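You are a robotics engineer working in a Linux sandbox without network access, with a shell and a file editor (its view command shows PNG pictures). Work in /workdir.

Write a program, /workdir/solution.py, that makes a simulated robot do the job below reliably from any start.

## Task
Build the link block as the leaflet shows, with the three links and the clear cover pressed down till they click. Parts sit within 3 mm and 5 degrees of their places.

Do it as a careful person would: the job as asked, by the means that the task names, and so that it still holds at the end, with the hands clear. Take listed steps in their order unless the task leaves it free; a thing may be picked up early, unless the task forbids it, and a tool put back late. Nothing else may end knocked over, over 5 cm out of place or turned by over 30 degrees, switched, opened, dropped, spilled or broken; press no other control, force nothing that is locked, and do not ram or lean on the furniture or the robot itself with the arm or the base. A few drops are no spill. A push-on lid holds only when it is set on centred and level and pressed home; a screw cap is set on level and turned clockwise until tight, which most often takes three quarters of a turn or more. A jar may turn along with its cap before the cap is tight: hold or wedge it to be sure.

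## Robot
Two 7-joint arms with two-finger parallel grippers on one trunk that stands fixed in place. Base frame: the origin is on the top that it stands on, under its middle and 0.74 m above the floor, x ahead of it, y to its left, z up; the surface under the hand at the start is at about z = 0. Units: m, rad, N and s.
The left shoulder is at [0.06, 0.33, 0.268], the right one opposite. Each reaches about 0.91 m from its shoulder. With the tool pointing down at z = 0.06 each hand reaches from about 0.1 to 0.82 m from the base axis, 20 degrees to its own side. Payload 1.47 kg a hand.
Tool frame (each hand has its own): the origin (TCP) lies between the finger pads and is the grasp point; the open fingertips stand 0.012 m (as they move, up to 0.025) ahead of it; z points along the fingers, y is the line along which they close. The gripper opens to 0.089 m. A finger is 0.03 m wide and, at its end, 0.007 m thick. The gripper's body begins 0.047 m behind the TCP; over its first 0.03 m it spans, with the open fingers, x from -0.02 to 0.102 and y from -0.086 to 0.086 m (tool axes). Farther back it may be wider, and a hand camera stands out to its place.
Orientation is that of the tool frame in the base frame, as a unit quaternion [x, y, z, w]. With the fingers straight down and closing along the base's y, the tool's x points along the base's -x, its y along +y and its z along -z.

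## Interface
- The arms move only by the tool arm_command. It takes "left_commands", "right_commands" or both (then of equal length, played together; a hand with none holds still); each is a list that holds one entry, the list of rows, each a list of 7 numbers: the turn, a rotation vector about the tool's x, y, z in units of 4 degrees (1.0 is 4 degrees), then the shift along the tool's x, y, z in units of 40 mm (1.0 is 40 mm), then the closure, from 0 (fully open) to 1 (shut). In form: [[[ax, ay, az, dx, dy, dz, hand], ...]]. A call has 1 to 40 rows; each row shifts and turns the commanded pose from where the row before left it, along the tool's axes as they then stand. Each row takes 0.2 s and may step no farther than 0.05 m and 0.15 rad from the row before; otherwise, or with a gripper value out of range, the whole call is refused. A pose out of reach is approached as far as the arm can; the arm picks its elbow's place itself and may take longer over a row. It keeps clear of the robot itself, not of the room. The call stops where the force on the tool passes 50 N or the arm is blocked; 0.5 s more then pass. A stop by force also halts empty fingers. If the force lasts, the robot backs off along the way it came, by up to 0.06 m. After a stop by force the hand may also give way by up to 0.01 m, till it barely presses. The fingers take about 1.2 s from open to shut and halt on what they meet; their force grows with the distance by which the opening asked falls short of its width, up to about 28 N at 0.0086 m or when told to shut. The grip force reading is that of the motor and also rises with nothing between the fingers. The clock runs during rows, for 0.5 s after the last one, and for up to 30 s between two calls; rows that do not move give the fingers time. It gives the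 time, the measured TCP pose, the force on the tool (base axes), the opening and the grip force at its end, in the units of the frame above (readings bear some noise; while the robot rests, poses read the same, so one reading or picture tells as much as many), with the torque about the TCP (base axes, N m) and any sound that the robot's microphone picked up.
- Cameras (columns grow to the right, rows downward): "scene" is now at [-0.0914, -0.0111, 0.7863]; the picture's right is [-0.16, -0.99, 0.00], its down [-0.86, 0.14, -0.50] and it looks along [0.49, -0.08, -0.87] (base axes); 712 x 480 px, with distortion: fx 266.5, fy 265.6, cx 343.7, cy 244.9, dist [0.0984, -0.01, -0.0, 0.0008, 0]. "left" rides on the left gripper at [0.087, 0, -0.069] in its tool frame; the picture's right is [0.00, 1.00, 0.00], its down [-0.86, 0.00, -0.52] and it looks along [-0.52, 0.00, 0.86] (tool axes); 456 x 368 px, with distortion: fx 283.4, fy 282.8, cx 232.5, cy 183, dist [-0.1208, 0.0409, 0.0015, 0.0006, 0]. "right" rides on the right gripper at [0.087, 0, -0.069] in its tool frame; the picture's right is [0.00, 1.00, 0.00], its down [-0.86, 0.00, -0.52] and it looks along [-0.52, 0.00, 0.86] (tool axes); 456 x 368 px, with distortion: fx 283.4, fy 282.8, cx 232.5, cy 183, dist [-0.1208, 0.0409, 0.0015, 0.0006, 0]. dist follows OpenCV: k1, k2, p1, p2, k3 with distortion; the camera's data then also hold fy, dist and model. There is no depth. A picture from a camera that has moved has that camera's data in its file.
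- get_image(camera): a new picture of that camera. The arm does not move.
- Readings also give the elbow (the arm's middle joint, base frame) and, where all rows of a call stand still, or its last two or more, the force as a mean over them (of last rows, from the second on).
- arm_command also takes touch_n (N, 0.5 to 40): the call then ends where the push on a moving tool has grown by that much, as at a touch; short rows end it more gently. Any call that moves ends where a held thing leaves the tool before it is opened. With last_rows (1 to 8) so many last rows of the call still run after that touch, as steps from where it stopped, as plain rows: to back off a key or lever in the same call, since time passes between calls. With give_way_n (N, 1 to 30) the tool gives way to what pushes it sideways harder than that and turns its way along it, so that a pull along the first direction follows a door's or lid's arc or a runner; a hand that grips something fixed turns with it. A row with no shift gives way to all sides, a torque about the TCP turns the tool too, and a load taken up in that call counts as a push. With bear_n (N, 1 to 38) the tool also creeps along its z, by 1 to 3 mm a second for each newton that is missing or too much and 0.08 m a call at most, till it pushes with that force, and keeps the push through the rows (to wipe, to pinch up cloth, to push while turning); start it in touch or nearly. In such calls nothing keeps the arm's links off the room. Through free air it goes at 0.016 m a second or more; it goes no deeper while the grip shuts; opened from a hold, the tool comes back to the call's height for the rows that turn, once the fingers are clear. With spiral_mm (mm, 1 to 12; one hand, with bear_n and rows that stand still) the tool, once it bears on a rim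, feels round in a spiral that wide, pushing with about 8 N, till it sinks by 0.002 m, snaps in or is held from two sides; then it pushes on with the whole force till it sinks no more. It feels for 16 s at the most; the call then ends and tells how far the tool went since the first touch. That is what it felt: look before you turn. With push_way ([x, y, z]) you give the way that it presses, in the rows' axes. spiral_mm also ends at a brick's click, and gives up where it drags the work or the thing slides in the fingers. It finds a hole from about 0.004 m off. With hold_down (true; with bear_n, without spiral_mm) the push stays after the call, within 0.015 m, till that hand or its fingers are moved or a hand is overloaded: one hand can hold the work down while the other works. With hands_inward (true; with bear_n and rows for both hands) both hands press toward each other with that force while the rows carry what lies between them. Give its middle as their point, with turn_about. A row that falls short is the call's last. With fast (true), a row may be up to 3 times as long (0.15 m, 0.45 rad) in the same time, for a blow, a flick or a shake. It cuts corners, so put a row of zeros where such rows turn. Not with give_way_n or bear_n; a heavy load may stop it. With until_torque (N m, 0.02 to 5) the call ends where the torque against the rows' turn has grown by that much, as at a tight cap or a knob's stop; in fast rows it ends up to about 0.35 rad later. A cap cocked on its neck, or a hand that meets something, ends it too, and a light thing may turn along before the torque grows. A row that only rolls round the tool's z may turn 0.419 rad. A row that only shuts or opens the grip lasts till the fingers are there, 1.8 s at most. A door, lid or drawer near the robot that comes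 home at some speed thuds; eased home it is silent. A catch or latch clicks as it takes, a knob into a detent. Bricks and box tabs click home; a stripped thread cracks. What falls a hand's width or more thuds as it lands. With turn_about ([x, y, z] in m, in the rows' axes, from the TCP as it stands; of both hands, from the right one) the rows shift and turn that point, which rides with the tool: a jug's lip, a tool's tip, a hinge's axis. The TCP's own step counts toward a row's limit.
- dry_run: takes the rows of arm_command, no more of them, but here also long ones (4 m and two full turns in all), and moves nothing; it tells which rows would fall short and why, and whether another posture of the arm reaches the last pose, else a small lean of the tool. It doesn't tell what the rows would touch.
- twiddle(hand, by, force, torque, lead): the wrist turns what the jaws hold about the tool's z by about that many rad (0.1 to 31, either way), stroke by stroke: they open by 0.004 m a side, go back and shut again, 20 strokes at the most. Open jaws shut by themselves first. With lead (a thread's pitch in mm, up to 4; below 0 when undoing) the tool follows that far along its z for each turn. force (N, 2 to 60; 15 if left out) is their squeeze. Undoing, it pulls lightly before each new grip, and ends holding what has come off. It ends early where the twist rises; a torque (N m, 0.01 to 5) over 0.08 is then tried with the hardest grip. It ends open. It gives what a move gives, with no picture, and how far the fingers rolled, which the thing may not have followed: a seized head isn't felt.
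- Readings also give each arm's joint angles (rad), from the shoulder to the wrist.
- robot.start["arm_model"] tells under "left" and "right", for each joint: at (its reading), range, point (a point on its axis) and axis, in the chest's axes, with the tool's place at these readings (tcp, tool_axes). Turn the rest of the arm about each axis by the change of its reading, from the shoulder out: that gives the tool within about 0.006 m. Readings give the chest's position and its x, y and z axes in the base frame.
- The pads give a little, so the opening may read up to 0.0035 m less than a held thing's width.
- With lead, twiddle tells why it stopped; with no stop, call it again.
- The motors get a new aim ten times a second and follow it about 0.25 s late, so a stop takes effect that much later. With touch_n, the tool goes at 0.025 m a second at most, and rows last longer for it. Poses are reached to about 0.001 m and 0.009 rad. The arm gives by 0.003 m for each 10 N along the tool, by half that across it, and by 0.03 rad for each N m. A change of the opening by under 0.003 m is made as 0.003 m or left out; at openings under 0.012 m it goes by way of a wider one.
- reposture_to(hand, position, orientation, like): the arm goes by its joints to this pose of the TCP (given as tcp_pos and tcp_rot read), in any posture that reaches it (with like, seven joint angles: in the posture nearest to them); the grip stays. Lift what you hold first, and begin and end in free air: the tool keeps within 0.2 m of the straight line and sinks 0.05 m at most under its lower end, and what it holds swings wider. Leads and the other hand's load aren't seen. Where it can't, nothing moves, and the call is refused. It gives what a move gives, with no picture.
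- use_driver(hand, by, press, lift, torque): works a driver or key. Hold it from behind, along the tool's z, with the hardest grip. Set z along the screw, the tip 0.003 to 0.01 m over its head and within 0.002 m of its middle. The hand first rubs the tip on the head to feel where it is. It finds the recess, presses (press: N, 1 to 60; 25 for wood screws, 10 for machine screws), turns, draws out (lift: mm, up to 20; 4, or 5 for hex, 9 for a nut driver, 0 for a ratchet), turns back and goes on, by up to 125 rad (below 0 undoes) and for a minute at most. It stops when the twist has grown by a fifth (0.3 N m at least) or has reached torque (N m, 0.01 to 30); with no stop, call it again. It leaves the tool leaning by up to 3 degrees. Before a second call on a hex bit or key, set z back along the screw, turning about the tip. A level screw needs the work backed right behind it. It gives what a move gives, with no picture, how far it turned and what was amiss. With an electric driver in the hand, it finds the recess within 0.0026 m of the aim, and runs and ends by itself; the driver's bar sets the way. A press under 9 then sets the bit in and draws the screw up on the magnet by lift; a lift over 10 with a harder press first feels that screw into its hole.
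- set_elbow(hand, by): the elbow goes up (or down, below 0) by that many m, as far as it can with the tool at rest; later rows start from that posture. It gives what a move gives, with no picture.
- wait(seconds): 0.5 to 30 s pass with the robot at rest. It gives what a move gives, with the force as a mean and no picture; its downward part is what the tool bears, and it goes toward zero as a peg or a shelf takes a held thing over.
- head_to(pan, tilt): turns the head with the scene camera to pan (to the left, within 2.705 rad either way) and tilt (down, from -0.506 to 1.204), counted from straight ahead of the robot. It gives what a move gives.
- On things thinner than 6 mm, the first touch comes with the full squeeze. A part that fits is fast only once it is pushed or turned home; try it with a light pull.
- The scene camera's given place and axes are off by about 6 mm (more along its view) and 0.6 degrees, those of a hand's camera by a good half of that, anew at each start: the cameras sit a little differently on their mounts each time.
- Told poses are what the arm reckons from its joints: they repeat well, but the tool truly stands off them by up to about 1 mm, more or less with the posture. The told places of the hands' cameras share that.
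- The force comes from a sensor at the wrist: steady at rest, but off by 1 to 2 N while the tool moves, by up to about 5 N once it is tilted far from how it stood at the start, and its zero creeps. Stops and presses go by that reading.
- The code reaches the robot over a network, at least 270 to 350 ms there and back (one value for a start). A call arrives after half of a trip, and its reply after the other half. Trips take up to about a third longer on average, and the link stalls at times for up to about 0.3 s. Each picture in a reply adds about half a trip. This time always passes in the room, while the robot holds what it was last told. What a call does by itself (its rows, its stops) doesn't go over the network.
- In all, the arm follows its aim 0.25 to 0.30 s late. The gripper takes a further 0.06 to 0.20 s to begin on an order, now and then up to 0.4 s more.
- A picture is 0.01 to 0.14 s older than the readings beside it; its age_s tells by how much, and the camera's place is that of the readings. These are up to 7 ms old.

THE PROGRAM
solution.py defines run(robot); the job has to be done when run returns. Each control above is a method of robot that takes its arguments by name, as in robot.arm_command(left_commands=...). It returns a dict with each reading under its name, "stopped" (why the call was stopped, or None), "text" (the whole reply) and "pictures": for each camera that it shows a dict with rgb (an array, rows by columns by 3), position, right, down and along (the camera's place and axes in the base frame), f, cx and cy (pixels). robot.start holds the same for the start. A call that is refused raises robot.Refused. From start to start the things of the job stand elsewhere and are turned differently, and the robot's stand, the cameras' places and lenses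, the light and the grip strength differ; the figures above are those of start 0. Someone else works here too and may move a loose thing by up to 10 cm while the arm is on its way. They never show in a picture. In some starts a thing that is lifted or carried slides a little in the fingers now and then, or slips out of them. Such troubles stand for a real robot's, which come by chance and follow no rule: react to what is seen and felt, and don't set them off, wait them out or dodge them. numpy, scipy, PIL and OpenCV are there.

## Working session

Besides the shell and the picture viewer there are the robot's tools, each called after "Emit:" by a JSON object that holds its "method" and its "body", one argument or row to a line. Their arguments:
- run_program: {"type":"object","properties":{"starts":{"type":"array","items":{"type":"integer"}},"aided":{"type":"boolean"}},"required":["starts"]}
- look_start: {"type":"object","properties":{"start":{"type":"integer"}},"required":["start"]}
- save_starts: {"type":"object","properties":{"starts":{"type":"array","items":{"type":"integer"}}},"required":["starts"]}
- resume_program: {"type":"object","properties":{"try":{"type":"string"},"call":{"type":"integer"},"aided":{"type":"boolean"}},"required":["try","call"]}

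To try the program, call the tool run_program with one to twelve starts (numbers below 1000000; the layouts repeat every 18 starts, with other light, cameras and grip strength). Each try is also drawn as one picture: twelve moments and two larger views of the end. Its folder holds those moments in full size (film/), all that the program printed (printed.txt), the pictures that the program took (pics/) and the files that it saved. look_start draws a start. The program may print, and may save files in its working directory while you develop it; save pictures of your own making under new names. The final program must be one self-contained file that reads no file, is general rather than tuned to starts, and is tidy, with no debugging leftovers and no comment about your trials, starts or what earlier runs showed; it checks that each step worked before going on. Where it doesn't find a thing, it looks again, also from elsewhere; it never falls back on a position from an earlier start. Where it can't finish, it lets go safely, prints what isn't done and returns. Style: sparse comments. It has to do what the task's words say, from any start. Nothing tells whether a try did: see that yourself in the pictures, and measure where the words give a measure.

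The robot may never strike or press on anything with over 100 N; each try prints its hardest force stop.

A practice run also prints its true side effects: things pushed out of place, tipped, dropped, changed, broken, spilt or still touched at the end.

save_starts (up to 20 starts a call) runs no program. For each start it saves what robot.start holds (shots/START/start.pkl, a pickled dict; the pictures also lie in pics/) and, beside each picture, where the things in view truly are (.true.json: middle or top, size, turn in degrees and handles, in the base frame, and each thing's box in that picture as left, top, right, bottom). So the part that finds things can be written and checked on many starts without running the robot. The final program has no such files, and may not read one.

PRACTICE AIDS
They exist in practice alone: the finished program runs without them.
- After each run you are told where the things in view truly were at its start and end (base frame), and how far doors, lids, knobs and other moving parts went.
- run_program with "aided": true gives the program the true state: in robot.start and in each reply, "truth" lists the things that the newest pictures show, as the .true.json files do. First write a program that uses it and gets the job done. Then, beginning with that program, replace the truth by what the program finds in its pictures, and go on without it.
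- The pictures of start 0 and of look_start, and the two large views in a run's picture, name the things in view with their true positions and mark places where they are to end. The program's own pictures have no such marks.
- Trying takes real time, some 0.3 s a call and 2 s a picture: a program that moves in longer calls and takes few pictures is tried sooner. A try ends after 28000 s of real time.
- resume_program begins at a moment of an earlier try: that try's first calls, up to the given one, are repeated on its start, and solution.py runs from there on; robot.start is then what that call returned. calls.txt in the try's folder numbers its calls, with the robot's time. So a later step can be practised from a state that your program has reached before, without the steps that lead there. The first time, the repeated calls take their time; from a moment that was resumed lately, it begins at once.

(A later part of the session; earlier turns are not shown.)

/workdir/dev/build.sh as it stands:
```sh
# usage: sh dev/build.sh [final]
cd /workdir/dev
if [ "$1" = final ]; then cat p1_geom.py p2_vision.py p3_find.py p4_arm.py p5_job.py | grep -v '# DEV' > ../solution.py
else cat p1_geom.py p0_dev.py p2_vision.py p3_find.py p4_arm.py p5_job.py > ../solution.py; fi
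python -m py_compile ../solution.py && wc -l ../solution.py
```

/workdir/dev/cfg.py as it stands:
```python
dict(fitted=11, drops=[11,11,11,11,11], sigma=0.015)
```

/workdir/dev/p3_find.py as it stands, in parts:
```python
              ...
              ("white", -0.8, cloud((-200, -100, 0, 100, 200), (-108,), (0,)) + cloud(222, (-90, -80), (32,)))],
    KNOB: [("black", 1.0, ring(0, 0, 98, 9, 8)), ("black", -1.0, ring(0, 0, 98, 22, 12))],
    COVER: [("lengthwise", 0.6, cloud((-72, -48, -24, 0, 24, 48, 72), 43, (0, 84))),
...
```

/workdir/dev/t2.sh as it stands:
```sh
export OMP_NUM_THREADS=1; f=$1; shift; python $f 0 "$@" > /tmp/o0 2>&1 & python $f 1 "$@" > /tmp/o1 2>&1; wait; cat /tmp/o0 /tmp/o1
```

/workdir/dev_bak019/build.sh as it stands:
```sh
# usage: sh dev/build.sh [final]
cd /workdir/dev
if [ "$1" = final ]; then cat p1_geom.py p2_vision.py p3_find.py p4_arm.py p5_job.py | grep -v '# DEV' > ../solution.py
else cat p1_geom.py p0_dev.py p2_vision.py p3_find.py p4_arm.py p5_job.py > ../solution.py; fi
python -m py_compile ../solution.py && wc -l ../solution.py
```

View /workdir/tmp/v.png

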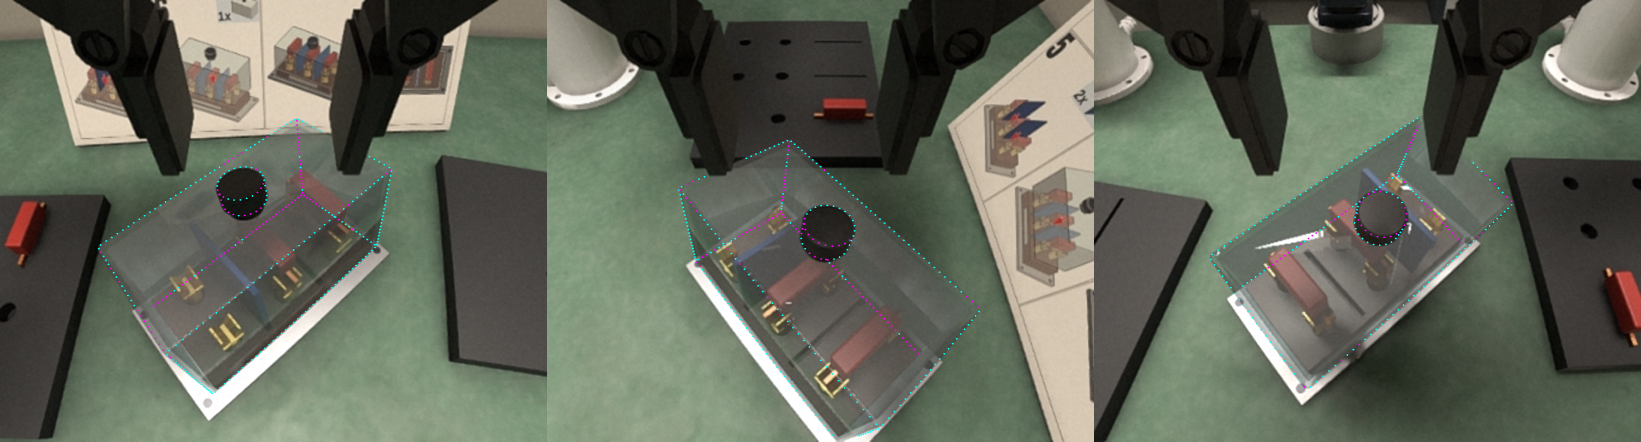

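```bash
cd /workdir && sed -i 's/ring(0, 0, 98, 9, 8)), ("black", -1.0, ring(0, 0, 98, 22, 12)/ring(0, 0, 93, 9, 8)), ("black", -1.0, ring(0, 0, 93, 22, 12)/' dev/p3_find.py && echo "dict(drops=[4,7,9,11], sigma=0.012)" > dev/cfg.py && sh dev/build.sh && sh dev/t2.sh dev/fake.py | cut -c1-120
```

```text
1944 ../solution.py
0 cpu 13 sim 440 swings 12 OK tL:S14+ lL:S62+ lR:S44+/15 cR:T27-/55 cR:T27+ []
2 cpu 40 sim 431 swings 4 OK lL:S62- drag cL:T27+/-45 cL:T27+ []
4 cpu 13 sim 439 swings 7 OK lL:S62- lL:S62+ cR:T27-/45 cR:T27- []
6 cpu 15 sim 430 swings 8 OK lR:S62- cR:T27+/-45 cR:T27+ []
8 cpu 11 sim 428 swings 7 OK lL:S62+ lL:S62+ cR:T27+/-45 cR:T27+ []
10 cpu 20 sim 438 swings 6 OK lL:S44- cR:B2+/35 cR:T27-/55 cR:T27- []
12 cpu 7 sim 341 swings 2 OK cR:T27- []
14 cpu 17 sim 475 swings 8 OK lL:S62+/-30 lL:S44-/15 cR:B2+/45 cR:T27-/45 cR:T27+ []
16 cpu 13 sim 447 swings 10 OK lR:S62+/15 lR:S62+/-15 cR:T27+/-45 cR:T27+ []
1 cpu 11 sim 424 swings 7 OK lL:S62+ lL:S44+ cR:T27-/45 cR:T27+ []
3 cpu 18 sim 435 swings 9 OK lL:S62+/-30 cR:B2-/-35 cR:T27+/-45 cR:T27+ []
5 cpu 13 sim 393 swings 8 OK lL:S62- cR:T27-/55 cR:T27+ []
7 cpu 13 sim 453 swings 6 OK lL:S62+ lL:S62+/15 cL:T27+/-45 cL:T27+ []
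9 cpu 12 sim 456 swings 5 OK lL:B3-/-15 bR:S68-n[-4, 0, 28] cR:T27+/-45 cR:T27+ []
11 cpu 18 sim 412 swings 10 OK lL:S62- cR:T27+/-45 cR:T27- []
13 cpu 19 sim 443 swings 6 OK lL:S44+ cR:B2+/35 cR:T27+/-55 cR:T27- []
15 cpu 11 sim 421 swings 7 OK lL:S62- lL:S44- cR:T27+/-45 cR:T27- []
17 cpu 20 sim 423 swings 6 OK lL:S62+ cR:B2-/-35 cR:T27+/-55 cR:T27+ []
```

Emit:
{"method": "run_program", "body": {
  "starts": [901,902,903,906]
}}

```text
start 901: the program ran to its end; ended at 2943 s after 1102 calls; force stops 0; side effects: none; picture: runs/021_start901/film.png
truly, at the start (base frame, m): link block base middle [0.242, -0.153, 0.014], turned -136.0 degrees; large fork terminal middle [0.173, 0.293, 0.025], turned -171.0 degrees; large fork terminal middle [0.212, 0.15, 0.029], turned 21.0 degrees; large fork terminal middle [0.382, 0.006, 0.025], turned -126.0 degrees; large fork terminal middle [0.214, 0.289, 0.025], turned 4.0 degrees; large fork terminal middle [0.307, 0.012, 0.025], turned 86.0 degrees; large fork terminal middle [0.393, 0.08, 0.025], turned -7.0 degrees; blue barrier middle [0.241, -0.408, 0.041], turned -93.0 degrees; blue barrier middle [0.237, -0.498, 0.041], turned -93.0 degrees; copper link middle [0.427, 0.254, 0.007], turned 28.0 degrees; copper link middle [0.336, 0.151, 0.022], turned -90.0 degrees; copper link middle [0.252, -0.001, 0.007], turned -91.0 degrees; clear cover middle [0.356, -0.492, 0.062], turned 78.0 degrees; link block leaflet middle [0.55, -0.137, 0.133], turned -92.0 degrees; black parts board middle [0.28, 0.15, 0.009], turned -90.0 degrees; black parts board middle [0.291, -0.457, 0.009], turned -93.0 degrees
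truly, at the end (base frame, m): 
terminal: the left hand did not get where it should: stopped in row 6 (left hand): the held thing left the tool; the commanded pose is now the measured one
terminal: the terminal has left the fingers
terminal: the right hand did not get where it should: stopped in row 12 (right hand): the held thing left the tool; the commanded pose is now the measured one
link: the link has left the fingers
barrier: the barrier has left the fingers
barrier: the barrier has left the fingers
barrier: the right hand did not get where it should: stopped in row 2 (right hand): the held thing left the tool; the commanded pose is now the measured one
barrier: the fingers did not close right on the barrier
barrier: the fingers did not close right on the barrier
barrier: the left hand did not get where it should: None
barrier: the left hand did not get where it should: None
barrier: the left hand did not get where it should: None
barrier: the right hand did not get where it should: stopped in row 7 (right hand): the held thing left the tool; the commanded pose is now the measured one
cover: the cover has left the fingers
cover: no cover is seen that can be taken
The link block is built.

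start 902: the program ran to its end; ended at 2293 s after 808 calls; force stops 0; side effects: none; picture: runs/021_start902/film.png
truly, at the start (base frame, m): link block base middle [0.245, 0.006, 0.014], turned -167.0 degrees; large fork terminal middle [0.169, 0.225, 0.025], turned -60.0 degrees; large fork terminal middle [0.212, 0.3, 0.029], turned 21.0 degrees; large fork terminal middle [0.286, 0.156, 0.025], turned -28.0 degrees; large fork terminal middle [0.394, 0.236, 0.025], turned 173.0 degrees; large fork terminal middle [0.168, 0.296, 0.025], turned -89.0 degrees; blue barrier middle [0.242, -0.201, 0.041], turned -80.0 degrees; blue barrier middle [0.258, -0.29, 0.041], turned -80.0 degrees; copper link middle [0.389, 0.13, 0.007], turned 116.0 degrees; copper link middle [0.336, 0.3, 0.022], turned -90.0 degrees; copper link middle [0.336, 0.225, 0.022], turned -90.0 degrees; clear cover middle [0.356, -0.193, 0.062], turned -94.0 degrees; link block leaflet middle [0.555, -0.05, 0.133], turned -91.0 degrees; black parts board middle [0.28, 0.3, 0.009], turned -90.0 degrees; black parts board middle [0.301, -0.238, 0.009], turned -80.0 degrees
truly, at the end (base frame, m): link block base middle [0.245, 0.006, 0.014], turned -167.0 degrees; large fork terminal middle [0.189, 0.016, 0.037], turned 104.0 degrees; large fork terminal middle [0.199, -0.027, 0.037], turned -77.0 degrees; large fork terminal middle [0.3, -0.004, 0.037], turned -77.0 degrees; large fork terminal middle [0.29, 0.039, 0.037], turned -76.0 degrees; large fork terminal middle [0.25, -0.016, 0.037], turned 103.0 degrees; large fork terminal middle [0.24, 0.027, 0.037], turned -76.0 degrees; blue barrier middle [0.261, -0.1, 0.016], turned -80.0 degrees; blue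 barrier middle [0.27, 0.012, 0.049], turned -167.0 degrees; copper link middle [0.245, 0.006, 0.066], turned 13.0 degrees; copper link middle [0.194, -0.006, 0.066], turned 13.0 degrees; copper link middle [0.295, 0.018, 0.066], turned -167.0 degrees; clear cover middle [0.356, -0.193, 0.062], turned -94.0 degrees; duster middle [0.271, -0.534, 0.017], its own corners [[0.335, -0.604, 0.001], [0.371, -0.527, 0.009], [0.181, -0.489, 0.001], [0.21, -0.626, 0.001]], 27% lying open; black parts board middle [0.279, 0.299, 0.009], turned -90.0 degrees
terminal: the left hand did not get where it should: stopped in row 1 (left hand): the held thing left the tool; the commanded pose is now the measured one
terminal: the terminal has left the fingers
terminal: a finger met something beside the terminal
terminal: a finger met something beside the terminal
link: the link has left the fingers
barrier: the barrier has left the fingers
barrier: no barrier is seen that can be taken
barrier: no barrier is seen that can be taken
barrier: no barrier is seen that can be taken
barrier: no barrier is seen that can be taken
barrier: no barrier is seen that can be taken
barrier: no barrier is seen that can be taken
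barrier: no barrier is seen that can be taken
barrier: no barrier is seen that can be taken
barrier: no barrier is seen that can be taken
barrier: no barrier is seen that can be taken
Not fitted: barrier, cover

start 903: the program ran to its end; ended at 2038 s after 785 calls; force stops 0; side effects: none; picture: runs/021_start903/film.png
truly, at the start (base frame, m): link block base middle [0.253, -0.088, 0.014], turned -113.0 degrees; large fork terminal middle [0.212, 0.275, 0.029], turned 20.0 degrees; large fork terminal middle [0.161, 0.06, 0.025], turned 54.0 degrees; large fork terminal middle [0.344, 0.344, 0.025], turned -157.0 degrees; large fork terminal middle [0.167, 0.292, 0.025], turned -88.0 degrees; large fork terminal middle [0.395, 0.338, 0.025], turned 45.0 degrees; large fork terminal middle [0.266, 0.125, 0.029], turned -132.0 degrees; blue barrier middle [0.228, -0.324, 0.041], turned -90.0 degrees; blue barrier middle [0.228, -0.414, 0.041], turned -90.0 degrees; copper link middle [0.147, 0.236, 0.007], turned -178.0 degrees; copper link middle [0.336, 0.201, 0.022], turned -90.0 degrees; copper link middle [0.336, 0.126, 0.022], turned -90.0 degrees; clear cover middle [0.448, -0.299, 0.054], turned 115.0 degrees; black parts board middle [0.28, 0.2, 0.009], turned -90.0 degrees; link block leaflet middle [0.559, -0.031, 0.133], turned -91.0 degrees; black parts board middle [0.28, -0.37, 0.009], turned -90.0 degrees
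truly, at the end (base frame, m): link block base middle [0.253, -0.088, 0.014], turned -113.0 degrees; large fork terminal middle [0.254, -0.031, 0.037], turned -23.0 degrees; large fork terminal middle [0.294, -0.049, 0.037], turned -24.0 degrees; large fork terminal middle [0.212, -0.127, 0.037], turned 155.0 degrees; large fork terminal middle [0.233, -0.079, 0.037], turned -24.0 degrees; large fork terminal middle [0.294, -0.177, 0.008], turned -33.0 degrees; blue barrier middle [0.264, -0.064, 0.049], turned -113.0 degrees; blue barrier middle [0.243, -0.112, 0.049], turned 67.0 degrees; copper link middle [0.253, -0.088, 0.066], turned 67.0 degrees; copper link middle [0.233, -0.136, 0.066], turned 67.0 degrees; copper link middle [0.274, -0.04, 0.066], turned -114.0 degrees; clear cover middle [0.253, -0.088, 0.061], turned -113.0 degrees; duster middle [0.271, -0.634, 0.016], its own corners [[0.335, -0.704, 0.001], [0.371, -0.627, 0.009], [0.18, -0.589, 0.001], [0.21, -0.726, 0.001]], 28% lying open; black parts board middle [0.28, -0.37, 0.009], turned -90.0 degrees
terminal: the left hand did not get where it should: stopped in row 10 (left hand): the held thing left the tool; the commanded pose is now the measured one
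terminal: the terminal has left the fingers
link: the link has left the fingers
barrier: the barrier has left the fingers
cover: the right hand did not get where it should: stopped in row 6 (right hand): the held thing left the tool; the commanded pose is now the measured one
cover: the cover has left the fingers
The link block is built.

start 906: the program ran to its end; ended at 1169 s after 495 calls; force stops 0; side effects: none; picture: runs/021_start906/film.png
truly, at the start (base frame, m): link block base middle [0.236, 0.032, 0.014], turned 28.0 degrees; large fork terminal middle [0.168, 0.191, 0.025], turned 90.0 degrees; large fork terminal middle [0.266, 0.375, 0.029], turned -167.0 degrees; large fork terminal middle [0.271, 0.156, 0.025], turned -15.0 degrees; large fork terminal middle [0.166, 0.269, 0.025], turned 167.0 degrees; blue barrier middle [0.238, -0.257, 0.041], turned -86.0 degrees; blue barrier middle [0.244, -0.346, 0.041], turned -86.0 degrees; copper link middle [0.336, 0.376, 0.022], turned -90.0 degrees; copper link middle [0.336, 0.301, 0.022], turned -90.0 degrees; copper link middle [0.404, 0.213, 0.007], turned 170.0 degrees; clear cover middle [0.385, -0.347, 0.062], turned -156.0 degrees; link block leaflet middle [0.548, -0.006, 0.133], turned -88.0 degrees; black parts board middle [0.28, 0.3, 0.009], turned -90.0 degrees
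truly, at the end (base frame, m): link block base middle [0.236, 0.032, 0.014], turned 28.0 degrees; large fork terminal middle [0.293, 0.037, 0.037], turned 118.0 degrees; large fork terminal middle [0.246, 0.012, 0.037], turned 118.0 degrees; large fork terminal middle [0.272, 0.076, 0.037], turned 119.0 degrees; large fork terminal middle [0.226, 0.051, 0.037], turned 118.0 degrees; large fork terminal middle [0.18, 0.027, 0.037], turned -61.0 degrees; large fork terminal middle [0.201, -0.012, 0.037], turned 119.0 degrees; blue barrier middle [0.259, 0.043, 0.049], turned 28.0 degrees; blue barrier middle [0.213, 0.019, 0.049], turned -152.0 degrees; copper link middle [0.236, 0.032, 0.066], turned -152.0 degrees; copper link middle [0.19, 0.007, 0.066], turned -152.0 degrees; copper link middle [0.282, 0.056, 0.066], turned 29.0 degrees; clear cover middle [0.236, 0.032, 0.061], turned -152.0 degrees; duster middle [0.271, -0.534, 0.017], its own corners [[0.335, -0.604, 0.001], [0.371, -0.527, 0.009], [0.181, -0.489, 0.001], [0.21, -0.626, 0.001]], 27% lying open; black parts board middle [0.279, 0.301, 0.009], turned -90.0 degrees; black parts board middle [0.293, -0.299, 0.009], turned -86.0 degrees
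terminal: the terminal has left the fingers
link: the link has left the fingers
barrier: the barrier has left the fingers
cover: the cover has left the fingers
The link block is built.
```

```bash
cd /workdir && grep -v "  base\|  above\|  part \|  grip" runs/021_start903/notes.txt | sed 's/np.float64//g' | cut -c1-210 | sed -n 4,50p
```

```text
38/95 survey [('t', (1.59), [396.0, 336.0, 25.0], 0), ('t', (1.56), [345.0, 343.0, 25.0], 0), ('t', (1.53), [168.0, 292.0, 25.0], 0), ('t', (1.53), [266.0, 124.0, 29.0], 0), ('t', (1.48), [162.0, 59.0, 25.0], 0
38/95 take terminal left T16- [345. 343.  25.]
46/143 TROUBLE the left hand did not get where it should: stopped in row 10 (left hand): the held thing left the tool; the commanded pose is now the measured one
71/199 survey [('t', (1.57), [168.0, 291.0, 25.0], 0), ('t', (1.54), [161.0, 59.0, 25.0], 0), ('t', (1.51), [266.0, 124.0, 29.0], 0), ('t', (1.51), [396.0, 336.0, 25.0], 0), ('t', (1.45), [212.0, 274.0, 29.0], 
71/199 take terminal left T16- [161.  59.  25.]
84/252   touch 14.2 (-0.5 0.1 14.2|0.1 0.3 -0.1) [-0.9  1.2  0.2]
85/254   press 13.5 [-5.5  6.6 13.1] 
86/256   spiral -0.3 (-2.3 3.1 -0.4|-3.2 -2.1 -0.1)
87/258   press -0.4 [-3.5  5.4 13.4] 
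91/263   seated (-0.0 0.0 -0.5|0.0 0.0 -0.0) 1.42
91/263 take terminal left T16+ [266. 124.  29.]
103/284   touch 14.7 (-0.0 0.0 14.7|0.1 -0.2 -0.2) [-0.4  1.2  0.1]
104/286   press 14.0 [-4.8  7.3 12.8] 
105/289   spiral -0.1 (-2.6 3.6 -0.2|-3.2 -2.1 -0.0)
106/291   press -0.2 [-3.   5.9 12.6] 
110/296   seated (0.1 -0.0 -0.1|0.0 0.0 -0.3) 1.44
110/296 take terminal left T16+ [396. 336.  25.]
122/318   touch -0.5 (-0.4 0.7 -0.5|0.4 0.2 0.2) [-1.3  4.7  6.3]
126/322   seated (0.1 -0.0 -0.4|0.0 0.0 -0.6) 1.43
126/322 take terminal left T16+/30 [212. 274.  29.]
138/345   touch 12.9 (-0.2 0.1 12.9|0.0 0.2 -0.1) [ 0.   0.4 -0.8]
139/347   press -0.4 [-3.2  5.9 14.3] 
143/351   seated (-0.0 0.0 10.1|0.0 0.0 0.6) 0.58
149/361   examined terminal 3 1.58 ('(-0.4 0.3 0.0|0.0 0.0 2.2)', [254.0, -33.0, 37.0], [0.0, 0.0, 1.0])
149/361 take terminal left T14-/-38 [168. 291.  25.]
159/384 DROPPED
159/384 TROUBLE the terminal has left the fingers
184/439 survey [('t?', (1.37), [235.0, -93.0, 53.0], 0), ('t?', (0.97), [299.0, 15.0, 25.0], 180), ('l', (1.4), [148.0, 236.0, 7.0], 90), ('l', (1.25), [336.0, 125.0, 22.0], 0), ('l', (1.24), [336.0, 200.0, 22.
190/488   examined terminal 3 1.52 ('(0.1 0.8 0.0|0.0 0.0 -2.9)', [235.0, -92.0, 53.0], [0.0, 0.0, 1.0])
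190/488 take terminal right T16+ [235. -92.  53.]
202/518   touch -0.3 (0.6 0.4 -0.3|-0.2 -0.1 0.0) [ 0. -1.  1.]
205/521   seated (-0.1 -0.2 1.5|0.0 0.0 -1.5) 1.37
213/541   examined terminal 3 1.2 ('(7.4 -3.6 -43.0|31.3 84.4 -5.7)', [283.0, 21.0, 7.0], [-1.0, 0.0, 0.0])
213/541 drag left [283.3  21.4  38.7] [317.9  41.4  38.7] [0.0, 0.0, -1.0]
240/612 survey [('t?', (1.11), [317.0, 37.0, 7.0], 90), ('l', (1.37), [148.0, 235.0, 7.0], 90), ('l', (1.3), [336.0, 125.0, 23.0], 1), ('l', (1.27), [336.0, 200.0, 23.0], 1), ('b', (1.67), [229.0, -414.0, 42.0]
247/654   examined terminal 3 1.3 ('(0.1 0.1 0.0|0.0 0.0 0.3)', [317.0, 37.0, 7.0], [-1.0, 0.0, -0.0])
247/654 take terminal left S14+ [317.  37.   7.]
254/672 meeting cost 1.59 grip T16+ [360. 150. 140.] [0.0, -0.71, -0.71]
258/682   offered (-1.2 -0.1 -0.4|-0.1 -0.1 0.6) 1.47
270/705   touch 13.9 (0.2 0.1 13.9|0.0 0.0 0.2) [ 0.3 -1.2 -0.3]
271/707   press -0.8 [-1.8 -8.4 17.6] 
275/712   seated (0.3 -0.1 0.3|0.0 0.0 0.0) 1.38
275/712 take link left T14+ [336. 125.  23.]
290/742   touch 2.8 (0.1 -0.3 2.8|0.4 0.2 -0.1) [0.8 0.9 0.4]
291/744   press 1.5 [-5.2 13.  23.8] snap
294/749 take link left T14+ [336. 200.  23.]
304/766 DROPPED
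```

View /workdir/runs/021_start901/film.png

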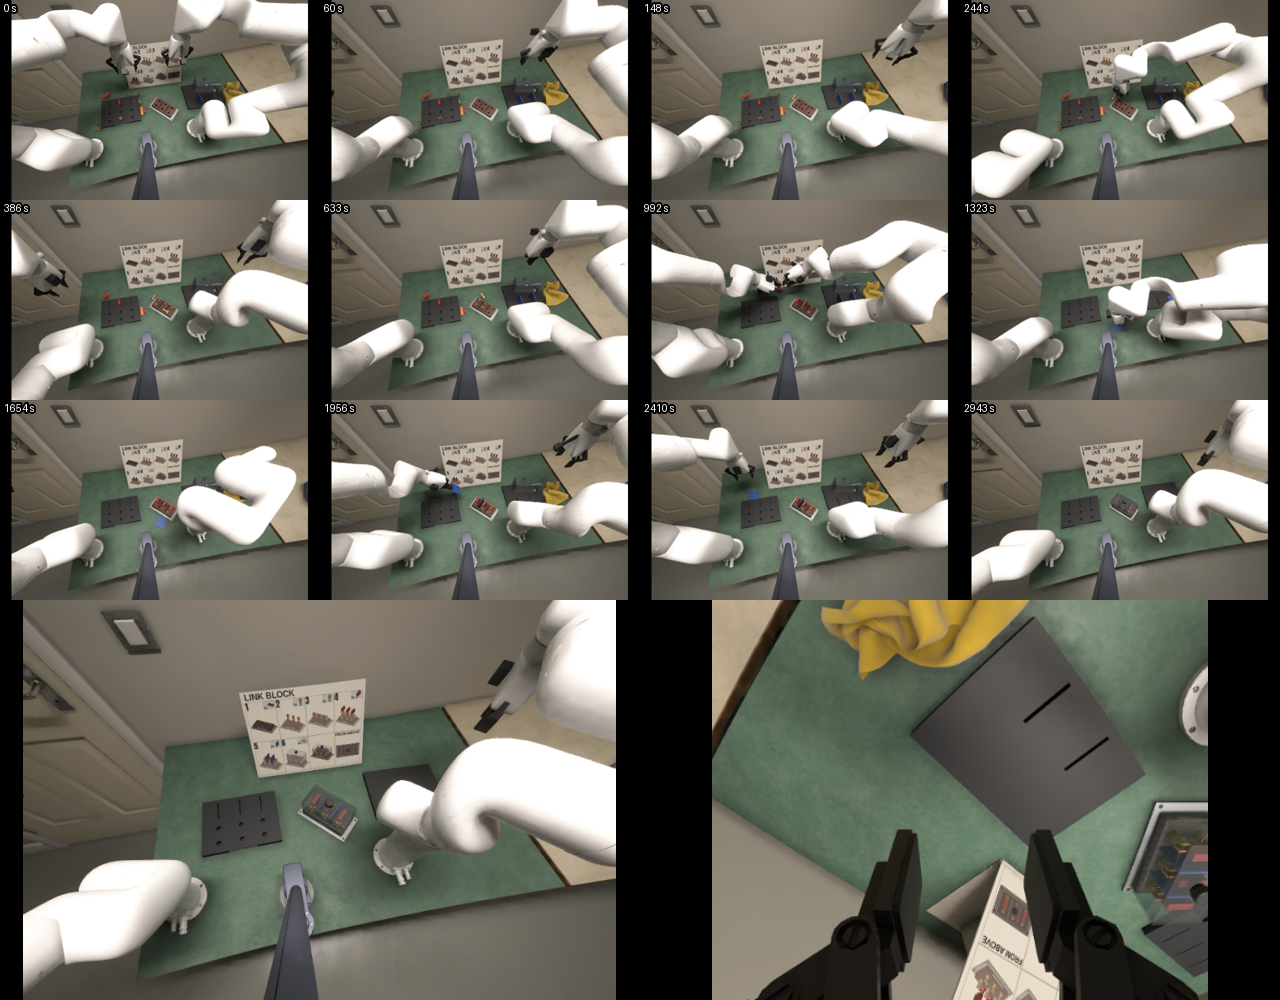

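```bash
cd /workdir && grep -v "  base\|  above" runs/021_start903/notes.txt | sed 's/np.float64//g' | cut -c1-150 | awk -F/ '$1>=304 && $1<520'
```

```text
304/766 DROPPED
304/766 TROUBLE the link has left the fingers
331/828 survey [('l', (1.36), [148.0, 235.0, 7.0], 90), ('l?', (1.34), [253.0, -117.0, 35.0], 90), ('b', (1.64), [228.0, -323.0, 41.0], 0), ('b', (1.6
337/869   examined link 3 1.41 ('(0.1 1.5 0.0|0.0 -0.0 -0.4)', [253.0, -116.0, 35.0], [-1.0, 0.0, 0.0])
337/869 drag right [ 276.9 -122.    70. ] [ 296.9 -156.7   70. ] [-0.0, -0.34, -0.94]
366/951 survey [('l', (1.34), [148.0, 236.0, 7.0], 90), ('l?', (1.33), [257.0, -119.0, 35.0], 90), ('b', (1.59), [228.0, -325.0, 42.0], 2), ('b', (1.5
372/990   examined link 3 1.42 ('(-0.1 1.3 0.0|-0.0 0.0 0.5)', [257.0, -117.0, 35.0], [-1.0, 0.0, 0.0])
372/990 take link left S62-/-30 [148. 236.   7.]
376/1005   part (0.9 -0.0 0.0|-0.0 0.0 -0.4) 1.47
379/1011   grip w 62.0 (0.2 -0.1 -0.4|-0.1 0.2 0.2) [ 0.4  0.  -0.5]
380/1012 set down left [330.  395.   27.7] [-0.0, -0.5, -0.87]
382/1018   touch -0.5
391/1037   examined link 3 1.44 ('(0.1 -2.8 0.0|0.0 -0.0 0.4)', [330.0, 397.0, 7.0], [-1.0, 0.0, 0.0])
391/1037 take link left S62+ [330. 397.   7.]
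394/1046   part (0.0 -0.0 -0.7|0.6 -0.1 -0.1) 1.44
397/1052   grip w 62.0 (0.1 -1.2 -0.5|0.5 -0.1 -0.1) [ 0.3 -0.1 -0.3]
398/1053 meeting cost 1.57 grip T14+ [360. 150. 140.] [0.0, -0.71, -0.71]
403/1068   offered (-1.7 -0.7 2.1|-0.1 -0.1 -0.1) 1.31
406/1074   grip w 14.0 (-0.1 -0.1 0.2|0.0 0.2 -0.2) [0.2 0.3 0.3]
414/1088   touch 1.0 (-0.4 0.1 1.0|-0.3 0.2 -0.0) [-0.6 -0.2  1. ]
415/1090   press -0.5 [-10.   -3.8  21.8] snap
418/1094 drag right [ 284.5 -124.5   70. ] [ 379.8 -179.5   70. ] [0.24, -0.24, -0.94]
445/1160 survey [('l?', (1.42), [257.0, -118.0, 35.0], 90), ('b', (1.65), [228.0, -414.0, 42.0], 2), ('b', (1.63), [228.0, -323.0, 41.0], 0), ('c?', (
451/1200   examined link 3 1.43 ('(-0.3 1.1 0.0|-0.0 -0.0 0.7)', [257.0, -117.0, 35.0], [-1.0, 0.0, 0.0])
451/1200 take link right S62+n[1, 0, 27] [ 257. -117.   35.]
454/1210   part (-0.0 0.0 -0.2|-0.5 0.3 0.3) 1.4
457/1217   grip w 62.0 (0.2 -0.7 0.1|0.3 0.0 -0.1) [-0.6  0.  -0.1]
459/1219 set down right [ 391.2 -156.2   26.5] [-0.0, 0.0, -1.0]
461/1226   touch 0.6
470/1243   examined link 3 1.41 ('(2.1 -2.2 -1.1|-4.3 -4.8 0.6)', [387.0, -152.0, 8.0], [-0.99, 0.01, 0.11])
470/1243 take link right S62-/15 [ 387. -152.    8.]
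473/1252   part (-0.1 0.0 0.1|-0.0 0.1 0.0) 1.41
476/1258   grip w 62.0 (0.1 0.6 -0.5|0.1 -0.1 -0.2) [-0.5 -0.4  0.6]
477/1259 meeting cost 1.57 grip T14+ [360. 150. 140.] [0.0, 0.79, -0.61]
481/1271   offered (-0.4 1.3 2.2|0.4 0.1 -0.7) 1.16
485/1278   grip w 14.8 (0.2 -0.4 0.2|0.6 0.2 -0.1) [-1.  -0.5  1.1]
494/1299   touch 6.4 (-0.6 0.4 6.4|0.4 -0.0 -0.1) [-0.1  1.   0.4]
495/1301   press 5.1 [-5.9 12.9 21.3] snap
498/1305 take barrier right T4-/-15 [ 228. -414.   42.]
504/1319   part (0.8 0.7 0.0|-0.0 0.0 -0.0) 1.41
507/1324   grip w 4.0 (0.6 -0.2 0.8|0.3 -0.0 -0.2) [ 0.  -0.3 -0.6]
511/1331 DROPPED
511/1331 TROUBLE the barrier has left the fingers
```

```bash
cd /workdir && python dev/rp.py 021_start903 "[333,335,337,368,370,372,447,449,451,454,489,490,491,492]" 4 0.8
```

```text
(no output)
```

View /workdir/tmp/v.png

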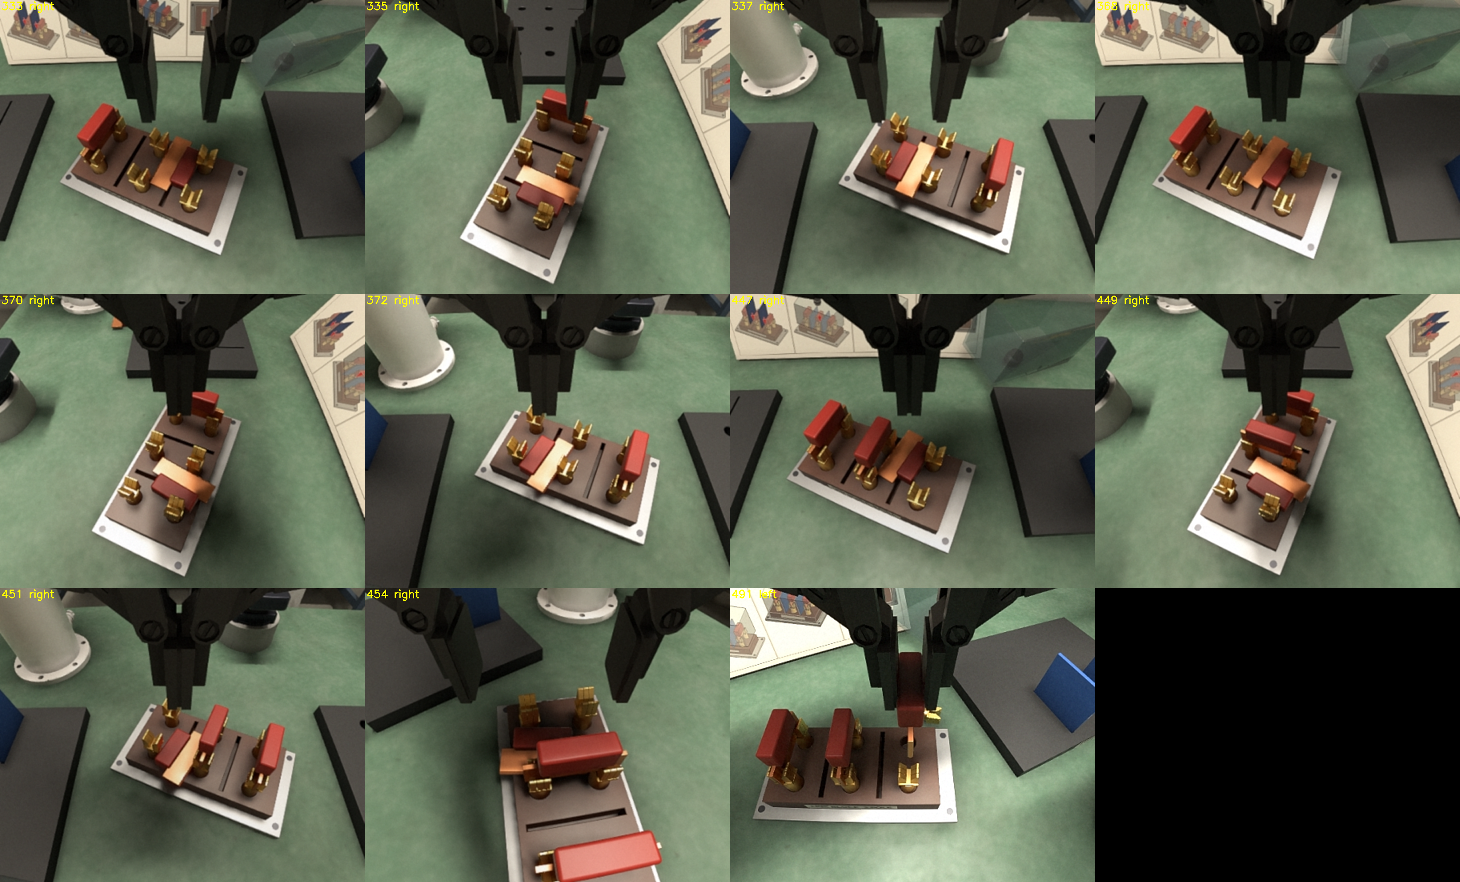

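```bash
cd /workdir; grep -v "  base\|  above" runs/021_start902/notes.txt | sed 's/np.float64//g' | cut -c1-170 | grep -A14 "DROPPED" | tail -14; echo; grep -v "  base\|  above\|survey\|  touch" runs/021_start901/notes.txt | sed 's/np.float64//g' | cut -c1-140 | awk -F/ '$1>=480 && $1<1000' | head -70
```

```text
450/1127 TROUBLE the barrier has left the fingers
474/1183 survey [('b', (1.62), [257.0, -291.0, 41.0], 0), ('b?', (1.42), [277.0, -76.0, 16.0], 88), ('c?', (1.48), [356.0, -193.0, 62.0], 90)]
474/1183 take barrier right T4-/-15 [ 257. -291.   41.]
477/1207   part (-0.1 0.3 0.0|0.0 0.0 -0.3) 1.44
480/1212   grip w 4.0 (0.4 0.8 0.2|0.1 0.0 0.2) [ 0.1 -1.2  0.2]
487/1227   touch -0.1 (1.0 0.7 -0.1|0.1 0.2 0.1) [ 0.5 -0.8  0.9]
490/1229   seated (0.0 0.1 0.4|0.0 0.0 0.0) 1.27
496/1250   examined barrier 3 1.46 ('(-0.6 0.7 0.0|0.0 -0.0 -0.1)', [276.0, -75.0, 16.0], [-0.99, -0.12, 0.04])
496/1250 drag right [279.9 -79.4  46.6] [ 259.9 -114.    46.6] [0.24, -0.24, -0.94]
529/1330 survey [('b', (1.24), [260.0, -104.0, 2.0], 90), ('c?', (1.53), [355.0, -193.0, 62.0], 91)]
535/1367   examined barrier 3 1.47 ('(-35.6 43.0 10.3|121.1 108.7 -14.3)', [260.0, -100.0, 15.0], [0.94, 0.32, 0.09])
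535/1367 TROUBLE no barrier is seen that can be taken
559/1434 survey [('b?', (1.24), [262.0, -103.0, 21.0], 111), ('c?', (1.53), [355.0, -193.0, 62.0], 90)]
565/1470   examined barrier 3 1.48 ('(-36.6 39.8 -21.2|134.4 109.9 -37.1)', [260.0, -100.0, 15.0], [0.94, 0.32, 0.09])

508/1331   examined barrier 3 1.43 ('(53.2 6.4 0.0|0.0 0.0 90.1)', [122.0, -82.0, 2.0], [-1.0, 0.0, 0.0])
508/1331 take barrier right S68-/15 [122. -82.   2.]
511/1343   part (0.3 -0.2 -1.5|1.7 1.1 -0.0) 1.44
514/1350   grip w 68.0 (0.0 0.5 -0.3|0.2 -0.1 -0.1) [-0.3  0.8  0.5]
515/1351 TROUBLE the right hand did not get where it should: stopped in row 2 (right hand): the held thing left the tool; the commanded pose
540/1411 take barrier right S68+/15 [129. -97.   2.]
543/1437   part (1.7 -0.4 0.0|0.0 -0.0 -0.5) 1.25
546/1444   grip w 22.8 (-3.5 1.6 -9.2|0.3 -0.7 0.2) [-0.5  2.7 27. ]
549/1449 TROUBLE the fingers did not close right on the barrier
581/1543   examined barrier 3 1.51 ('(50.8 4.5 1.5|-7.1 -5.8 91.5)', [145.0, -99.0, 2.0], [-1.0, 0.0, 0.0])
581/1543 take barrier left S68- [145. -99.   2.]
584/1557   part (0.2 0.1 -0.9|0.7 0.9 -0.0) 1.55
587/1564   grip w 0.0 (-4.7 -2.0 -8.3|0.6 -0.8 0.1) [0.1 0.3 0.2]
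589/1567 TROUBLE the fingers did not close right on the barrier
621/1662   examined barrier 3 1.68 ('(0.0 0.4 0.0|-0.0 -0.0 0.0)', [234.0, -523.0, 20.0], [-1.0, 0.0, 0.0])
621/1662 drag right [ 234.4 -522.7   46.7] [ 199.7 -542.7   46.7] [0.0, 0.0, -1.0]
657/1767   examined barrier 3 1.68 ('(0.1 0.1 0.0|0.0 0.0 0.3)', [221.0, -542.0, 20.0], [-1.0, 0.0, 0.0])
657/1767 take barrier right S68+/-15 [ 221. -542.   20.]
660/1777   part (-0.0 0.0 0.3|-0.5 0.3 -0.0) 1.74
663/1783   grip w 68.0 (0.1 -0.5 -0.2|-0.2 0.0 0.1) [-0.7  0.9  0. ]
664/1784 meeting cost 1.82 grip T4+ [360.   0. 140.] [0.0, 0.79, -0.61]
668/1798   offered (-0.6 1.2 -1.5|-0.8 -0.1 -0.0) 1.45
671/1804   grip w 4.0 (-0.3 0.5 0.2|-0.0 -0.2 0.1) [-0.5 -1.4 -0.1]
683/1833   press 15.4 [-2.9  4.5 13.9] 
688/1836 REFUSED [-0.5, -0.48, -0.22, 2.22, -0.11, 1.4, 0.89] [-0.32, -1.6, 0.13, 2.97, 0.57, 1.68, 1.79]
691/1846   load (0.7 0.1 -1.5|0.0 0.1 0.0) 1.48 20
696/1859   press 16.6 [-3.6  5.2 14.1] 
701/1863 REFUSED [-0.22, -0.54, -0.44, 2.22, -0.22, 1.42, 1.45] [-0.32, -1.6, 0.13, 2.97, 0.57, 1.68, 1.79]
704/1874   load (-0.0 0.0 -0.6|0.0 0.1 -0.0) 1.48 20
711/1888   seated (-0.1 0.0 -1.2|0.0 0.0 0.0) 1.15
719/1913   examined barrier 3 1.49 ('(53.7 8.6 0.0|0.0 0.0 90.1)', [142.0, -111.0, 2.0], [-1.0, 0.0, 0.0])
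719/1913 take barrier right S68- [ 142. -111.    2.]
722/1925   part (0.1 -0.0 -0.5|0.5 0.5 -0.2) 1.52
725/1931   grip w 68.0 (-0.4 0.2 -0.1|0.2 0.1 -0.1) [-0.6  1.4  0.4]
726/1932 meeting cost 1.80 grip T4- [360.   0. 140.] [0.0, 0.71, -0.71]
731/1943   offered (-0.6 -0.8 -0.5|-0.0 -0.0 0.0) 1.59
734/1949   grip w 4.0 (-0.1 0.4 -0.1|-0.4 0.0 -0.0) [ 0.   0.4 -0.3]
743/1968   press 17.8 [ 1.2 -1.  11.8] 
751/1983   press 14.9 [ 1.7 -0.6 12.2] 
759/1998   press 12.7 [ 1.1 -0.3 12.3] 
760/2015   spiral 10.3 (4.6 -7.0 10.3|0.0 -0.2 0.3)
761/2017   press 9.1 [ 0.9  0.1 13.2] 
765/2021   seated (0.5 -0.1 -0.9|0.0 0.0 0.0) 0.76
767/2027 TROUBLE the left hand did not get where it should: None
769/2028 REFUSED [-0.29, -0.52, -0.38, 2.22, -0.19, 1.41, -2.16] [-0.69, -0.48, -0.08, 2.23, -0.04, 1.39, -2.16]
770/2029 TROUBLE the left hand did not get where it should: None
772/2031 TROUBLE the left hand did not get where it should: None
800/2112   examined barrier 3 1.38 ('(0.5 0.1 1.2|0.4 -0.3 -0.1)', [222.0, -172.0, 57.0], [0.03, 0.27, 0.96])
800/2112 take barrier right S68-n[-9, 0, 66] [ 222. -172.   57.]
803/2134   part (-0.1 0.2 -0.6|0.1 0.1 0.0) 1.31
806/2140   grip w 68.0 (-0.5 0.3 0.3|-0.3 -0.0 -0.1) [-1.3 -0.2  1.3]
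807/2141 set down right [ 332.7 -252.7   79.6] [-0.5, 0.5, -0.71]
818/2171   examined barrier 3 1.37 ('(52.6 -52.3 2.4|89.3 -89.9 -127.4)', [356.0, -276.0, 3.0], [-1.0, 0.01, 0.01])
818/2171 take barrier right S68+ [ 356. -276.    3.]
821/2179   part (-0.0 -0.1 0.1|-0.6 -0.8 0.0) 1.5
824/2186   grip w 68.0 (0.3 -0.0 -0.4|0.1 -0.2 -0.0) [-1.   1.   1.3]
825/2187 meeting cost 1.82 grip T4- [360.   0. 140.] [0.0, 0.71, -0.71]
826/2190 TROUBLE the right hand did not get where it should: stopped in row 7 (right hand): the held thing left the tool; the commanded pose
851/2252 take barrier right S68+ [ 366. -186.    2.]
854/2274   part (-0.8 -0.3 0.0|0.0 -0.0 -0.1) 1.5
857/2280   grip w 68.0 (0.2 0.2 0.1|0.0 0.0 0.3) [-0.4  0.4  0.4]
858/2281 meeting cost 2.22 grip T4+ [360. 150. 140.] [0.0, 0.71, -0.71]
862/2292   offered (-0.5 1.5 -0.6|-0.9 0.0 -0.6) 1.44
865/2297   grip w 4.0 (-0.2 -0.6 0.5|-0.3 0.0 0.5) [-0.3  0.5 -0.8]
874/2323   press 15.9 [-2.6  4.9 13.9] 
882/2338   press 21.2 [-3.1  2.7 12.8] 
890/2353   press 20.9 [-2.   1.7 12.6] 
891/2370   spiral 19.4 (-1.2 -3.4 19.4|-0.1 -0.5 -1.0)
892/2372   press 18.8 [-1.6 -0.2 13.2] 
894/2374 set down left [440.  199.8  88.6] [0.0, 0.0, -1.0]
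```

```bash
cd /workdir && sed 's/np.float64//g' runs/021_start901/notes.txt | cut -c1-120 | awk -F/ '($1>=672 && $1<712) || ($1>=735 && $1<767)'; sed -n '766,773p' runs/021_start901/log.txt | cut -c1-330; grep calibrated runs/021_start901/notes.txt; grep -B3 "press.*$\|touch" runs/021_start901/notes.txt | awk -F/ '$1>900' | grep "touch\|press" | cut -c1-100
```

```text
679/1823   base (0.7 0.9 0.0|0.0 0.0 0.1) 0.75
681/1829   above (-0.0 0.0 -0.5|-0.1 -0.1 0.1)
682/1830   touch 15.5 (0.1 -0.9 15.5|0.0 0.4 -0.5) [-0.3  1.   0.8]
683/1833   press 15.4 [-2.9  4.5 13.9] 
687/1836   base (-0.0 -0.2 0.0|0.0 0.0 0.0) 0.73
688/1836 REFUSED [-0.5, -0.48, -0.22, 2.22, -0.11, 1.4, 0.89] [-0.32, -1.6, 0.13, 2.97, 0.57, 1.68, 1.79]
691/1846   base (-1.4 -1.8 0.0|0.0 0.0 0.0) 0.6
691/1846   load (0.7 0.1 -1.5|0.0 0.1 0.0) 1.48 20
694/1855   above (0.5 0.1 -0.9|-0.0 0.0 0.0)
695/1857   touch 16.7 (-0.3 -0.4 16.7|-0.0 0.0 0.0) [-0.2  1.   0.2]
696/1859   press 16.6 [-3.6  5.2 14.1] 
700/1863   base (0.1 0.3 0.0|0.0 0.0 -0.0) 0.73
701/1863 REFUSED [-0.22, -0.54, -0.44, 2.22, -0.22, 1.42, 1.45] [-0.32, -1.6, 0.13, 2.97, 0.57, 1.68, 1.79]
704/1874   base (-1.3 -2.1 0.0|0.0 0.0 0.0) 0.62
704/1874   load (-0.0 0.0 -0.6|0.0 0.1 -0.0) 1.48 20
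707/1883   above (-0.2 0.7 -0.3|0.2 0.2 0.0)
708/1885   touch 1.4 (0.2 -0.8 1.4|0.1 0.2 0.0) [-0.2  0.6  0.8]
711/1888   base (-0.3 -0.1 0.0|0.0 0.0 -0.1) 0.68
711/1888   seated (-0.1 0.0 -1.2|0.0 0.0 0.0) 1.15
739/1958   base (-0.2 0.3 0.0|0.0 0.0 -0.0) 0.67
741/1964   above (-1.3 0.9 0.3|-0.2 0.1 0.1)
742/1966   touch 21.0 (0.2 -1.4 21.0|0.3 0.0 -0.1) [-0.7  0.1 -1. ]
743/1968   press 17.8 [ 1.2 -1.  11.8] 
747/1971   base (0.2 0.0 0.0|0.0 0.0 -0.0) 0.68
749/1979   above (-0.2 -0.2 0.0|-0.1 0.1 0.0)
750/1981   touch 18.0 (-0.8 -0.6 18.0|-0.1 0.2 -0.1) [ 0.4  0.5 -1.2]
751/1983   press 14.9 [ 1.7 -0.6 12.2] 
755/1986   base (-0.1 -0.4 0.0|0.0 0.0 -0.0) 0.69
757/1994   above (-0.1 -0.7 -0.5|-0.1 0.2 0.1)
758/1996   touch 15.3 (-0.6 -0.6 15.3|-0.0 -0.1 -0.4) [ 0.1  0.2 -0.6]
759/1998   press 12.7 [ 1.1 -0.3 12.3] 
760/2015   spiral 10.3 (4.6 -7.0 10.3|0.0 -0.2 0.3)
761/2017   press 9.1 [ 0.9  0.1 13.2] 
765/2021   base (0.2 0.1 0.0|0.0 0.0 0.1) 0.67
765/2021   seated (0.5 -0.1 -0.9|0.0 0.0 0.0) 0.76
766 arm_command {'left_commands': '17 rows sum [-0.05, -0.07, 33.62, -0.44, 0.29, -0.72] c=0.86'} t=2025.5 [ 206.5 -181.2  178.2] q[0.46, 0.39, 0.94, 1.87, -0.36, 1.06, -0.63] w=12.0 F[-0.1  0.4 -1.1] left hand out of reach, approached as far as the arm can: row 11 (row 11: the arm would meet the other arm; short by 0.002 m and 
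767 arm_command {'left_commands': '7 rows sum [-0.08, -0.03, 13.88, -0.09, 0.26, -0.27] c=0.86'} t=2026.6 [ 206.5 -181.2  178.2] q[0.46, 0.39, 0.94, 1.87, -0.36, 1.06, -0.63] w=12.0 F[ 0.1  0.4 -1.2] left hand out of reach, approached as far as the arm can: row 1 (row 1: the arm would meet the other arm; short by 0.002 m and 0.1
768 arm_command {'left_commands': '18 rows sum [-0.06, -0.07, 0.0, -16.8, 8.69, -3.61] c=0.86'} t=2027.7 [ 206.5 -181.2  178.2] q[0.46, 0.39, 0.94, 1.87, -0.36, 1.06, -0.63] w=12.0 F[ 0.   0.5 -1.2] left hand out of reach, approached as far as the arm can: row 1 (row 1: the arm would meet the other arm; short by 0.043 m and 0.0 
769 reposture_to {'hand': 'right', 'position': [0.3, -0.57, 0.32], 'like': [-0.69, -0.48, -0.08, 2.23, -0.04, 1.39, -2.16], 'orientation': [0.76, 0.65, -0.0, 0.0]} REFUSED it found no way there; nothing moved
770 arm_command {'left_commands': '8 rows sum [-1.43, 2.53, 13.87, -3.65, 4.2, -3.91] c=0.86'} t=2029.2 [ 206.5 -181.2  178.2] q[0.46, 0.39, 0.94, 1.87, -0.36, 1.06, -0.63] w=12.0 F[ 0.   0.5 -1.2] left hand out of reach, approached as far as the arm can: row 1 (row 1: the arm would meet the other arm; short by 0.035 m and 0.122
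771 arm_command {'left_commands': '18 rows sum [-0.06, -0.07, 0.0, -16.8, 8.69, -3.61] c=0.86'} t=2030.3 [ 206.5 -181.2  178.2] q[0.46, 0.39, 0.94, 1.87, -0.36, 1.06, -0.63] w=12.0 F[ 0.   0.5 -1.3] left hand out of reach, approached as far as the arm can: row 1 (row 1: the arm would meet the other arm; short by 0.043 m and 0.0 
772 arm_command {'left_commands': '8 rows sum [-0.6, 2.88, 5.13, -5.45, 4.41, -4.24] c=0.86'} t=2031.4 [ 206.5 -181.2  178.2] q[0.46, 0.39, 0.94, 1.87, -0.36, 1.06, -0.63] w=12.0 F[ 0.   0.5 -1.1] left hand out of reach, approached as far as the arm can: row 1 (row 1: the arm would meet the other arm; short by 0.041 m and 0.052 
773 arm_command {'left_commands': '18 rows sum [-0.06, -0.07, 0.0, -16.8, 8.69, -3.61] c=0.86'} t=2032.5 [ 206.5 -181.2  178.2] q[0.46, 0.39, 0.94, 1.87, -0.36, 1.06, -0.63] w=12.0 F[ 0.   0.5 -1.1] left hand out of reach, approached as far as the arm can: row 1 (row 1: the arm would meet the other arm; short by 0.043 m and 0.0 
30/76 calibrated right [-2.6  3.3 -1.8] [0.06, -0.19, -0.07] 3 0.81
38/92 calibrated left [-2.3  3.2  2.7] [-0.11, -0.25, 0.24] 3 0.82
929/2460   touch 0.5 (1.1 1.2 0.5|-0.2 -0.1 0.1) [-1.5  0.7  8.6]
952/2508   touch 2.8
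1054/2834   touch 1.5
1075/2887   touch 0.3
1097/2930   touch 2.3 (0.6 0.7 2.3|0.0 0.3 0.2) [-0.1  0.9 -1.2]
1098/2932   press 0.8 [-7.9 -4.  20.8] snap
```

```bash
cd /workdir && python dev/rp.py 021_start901 "[543,584,678,679,680,691,739,740,764,765,870,871]" 4 0.8
```

```text
(no output)
```

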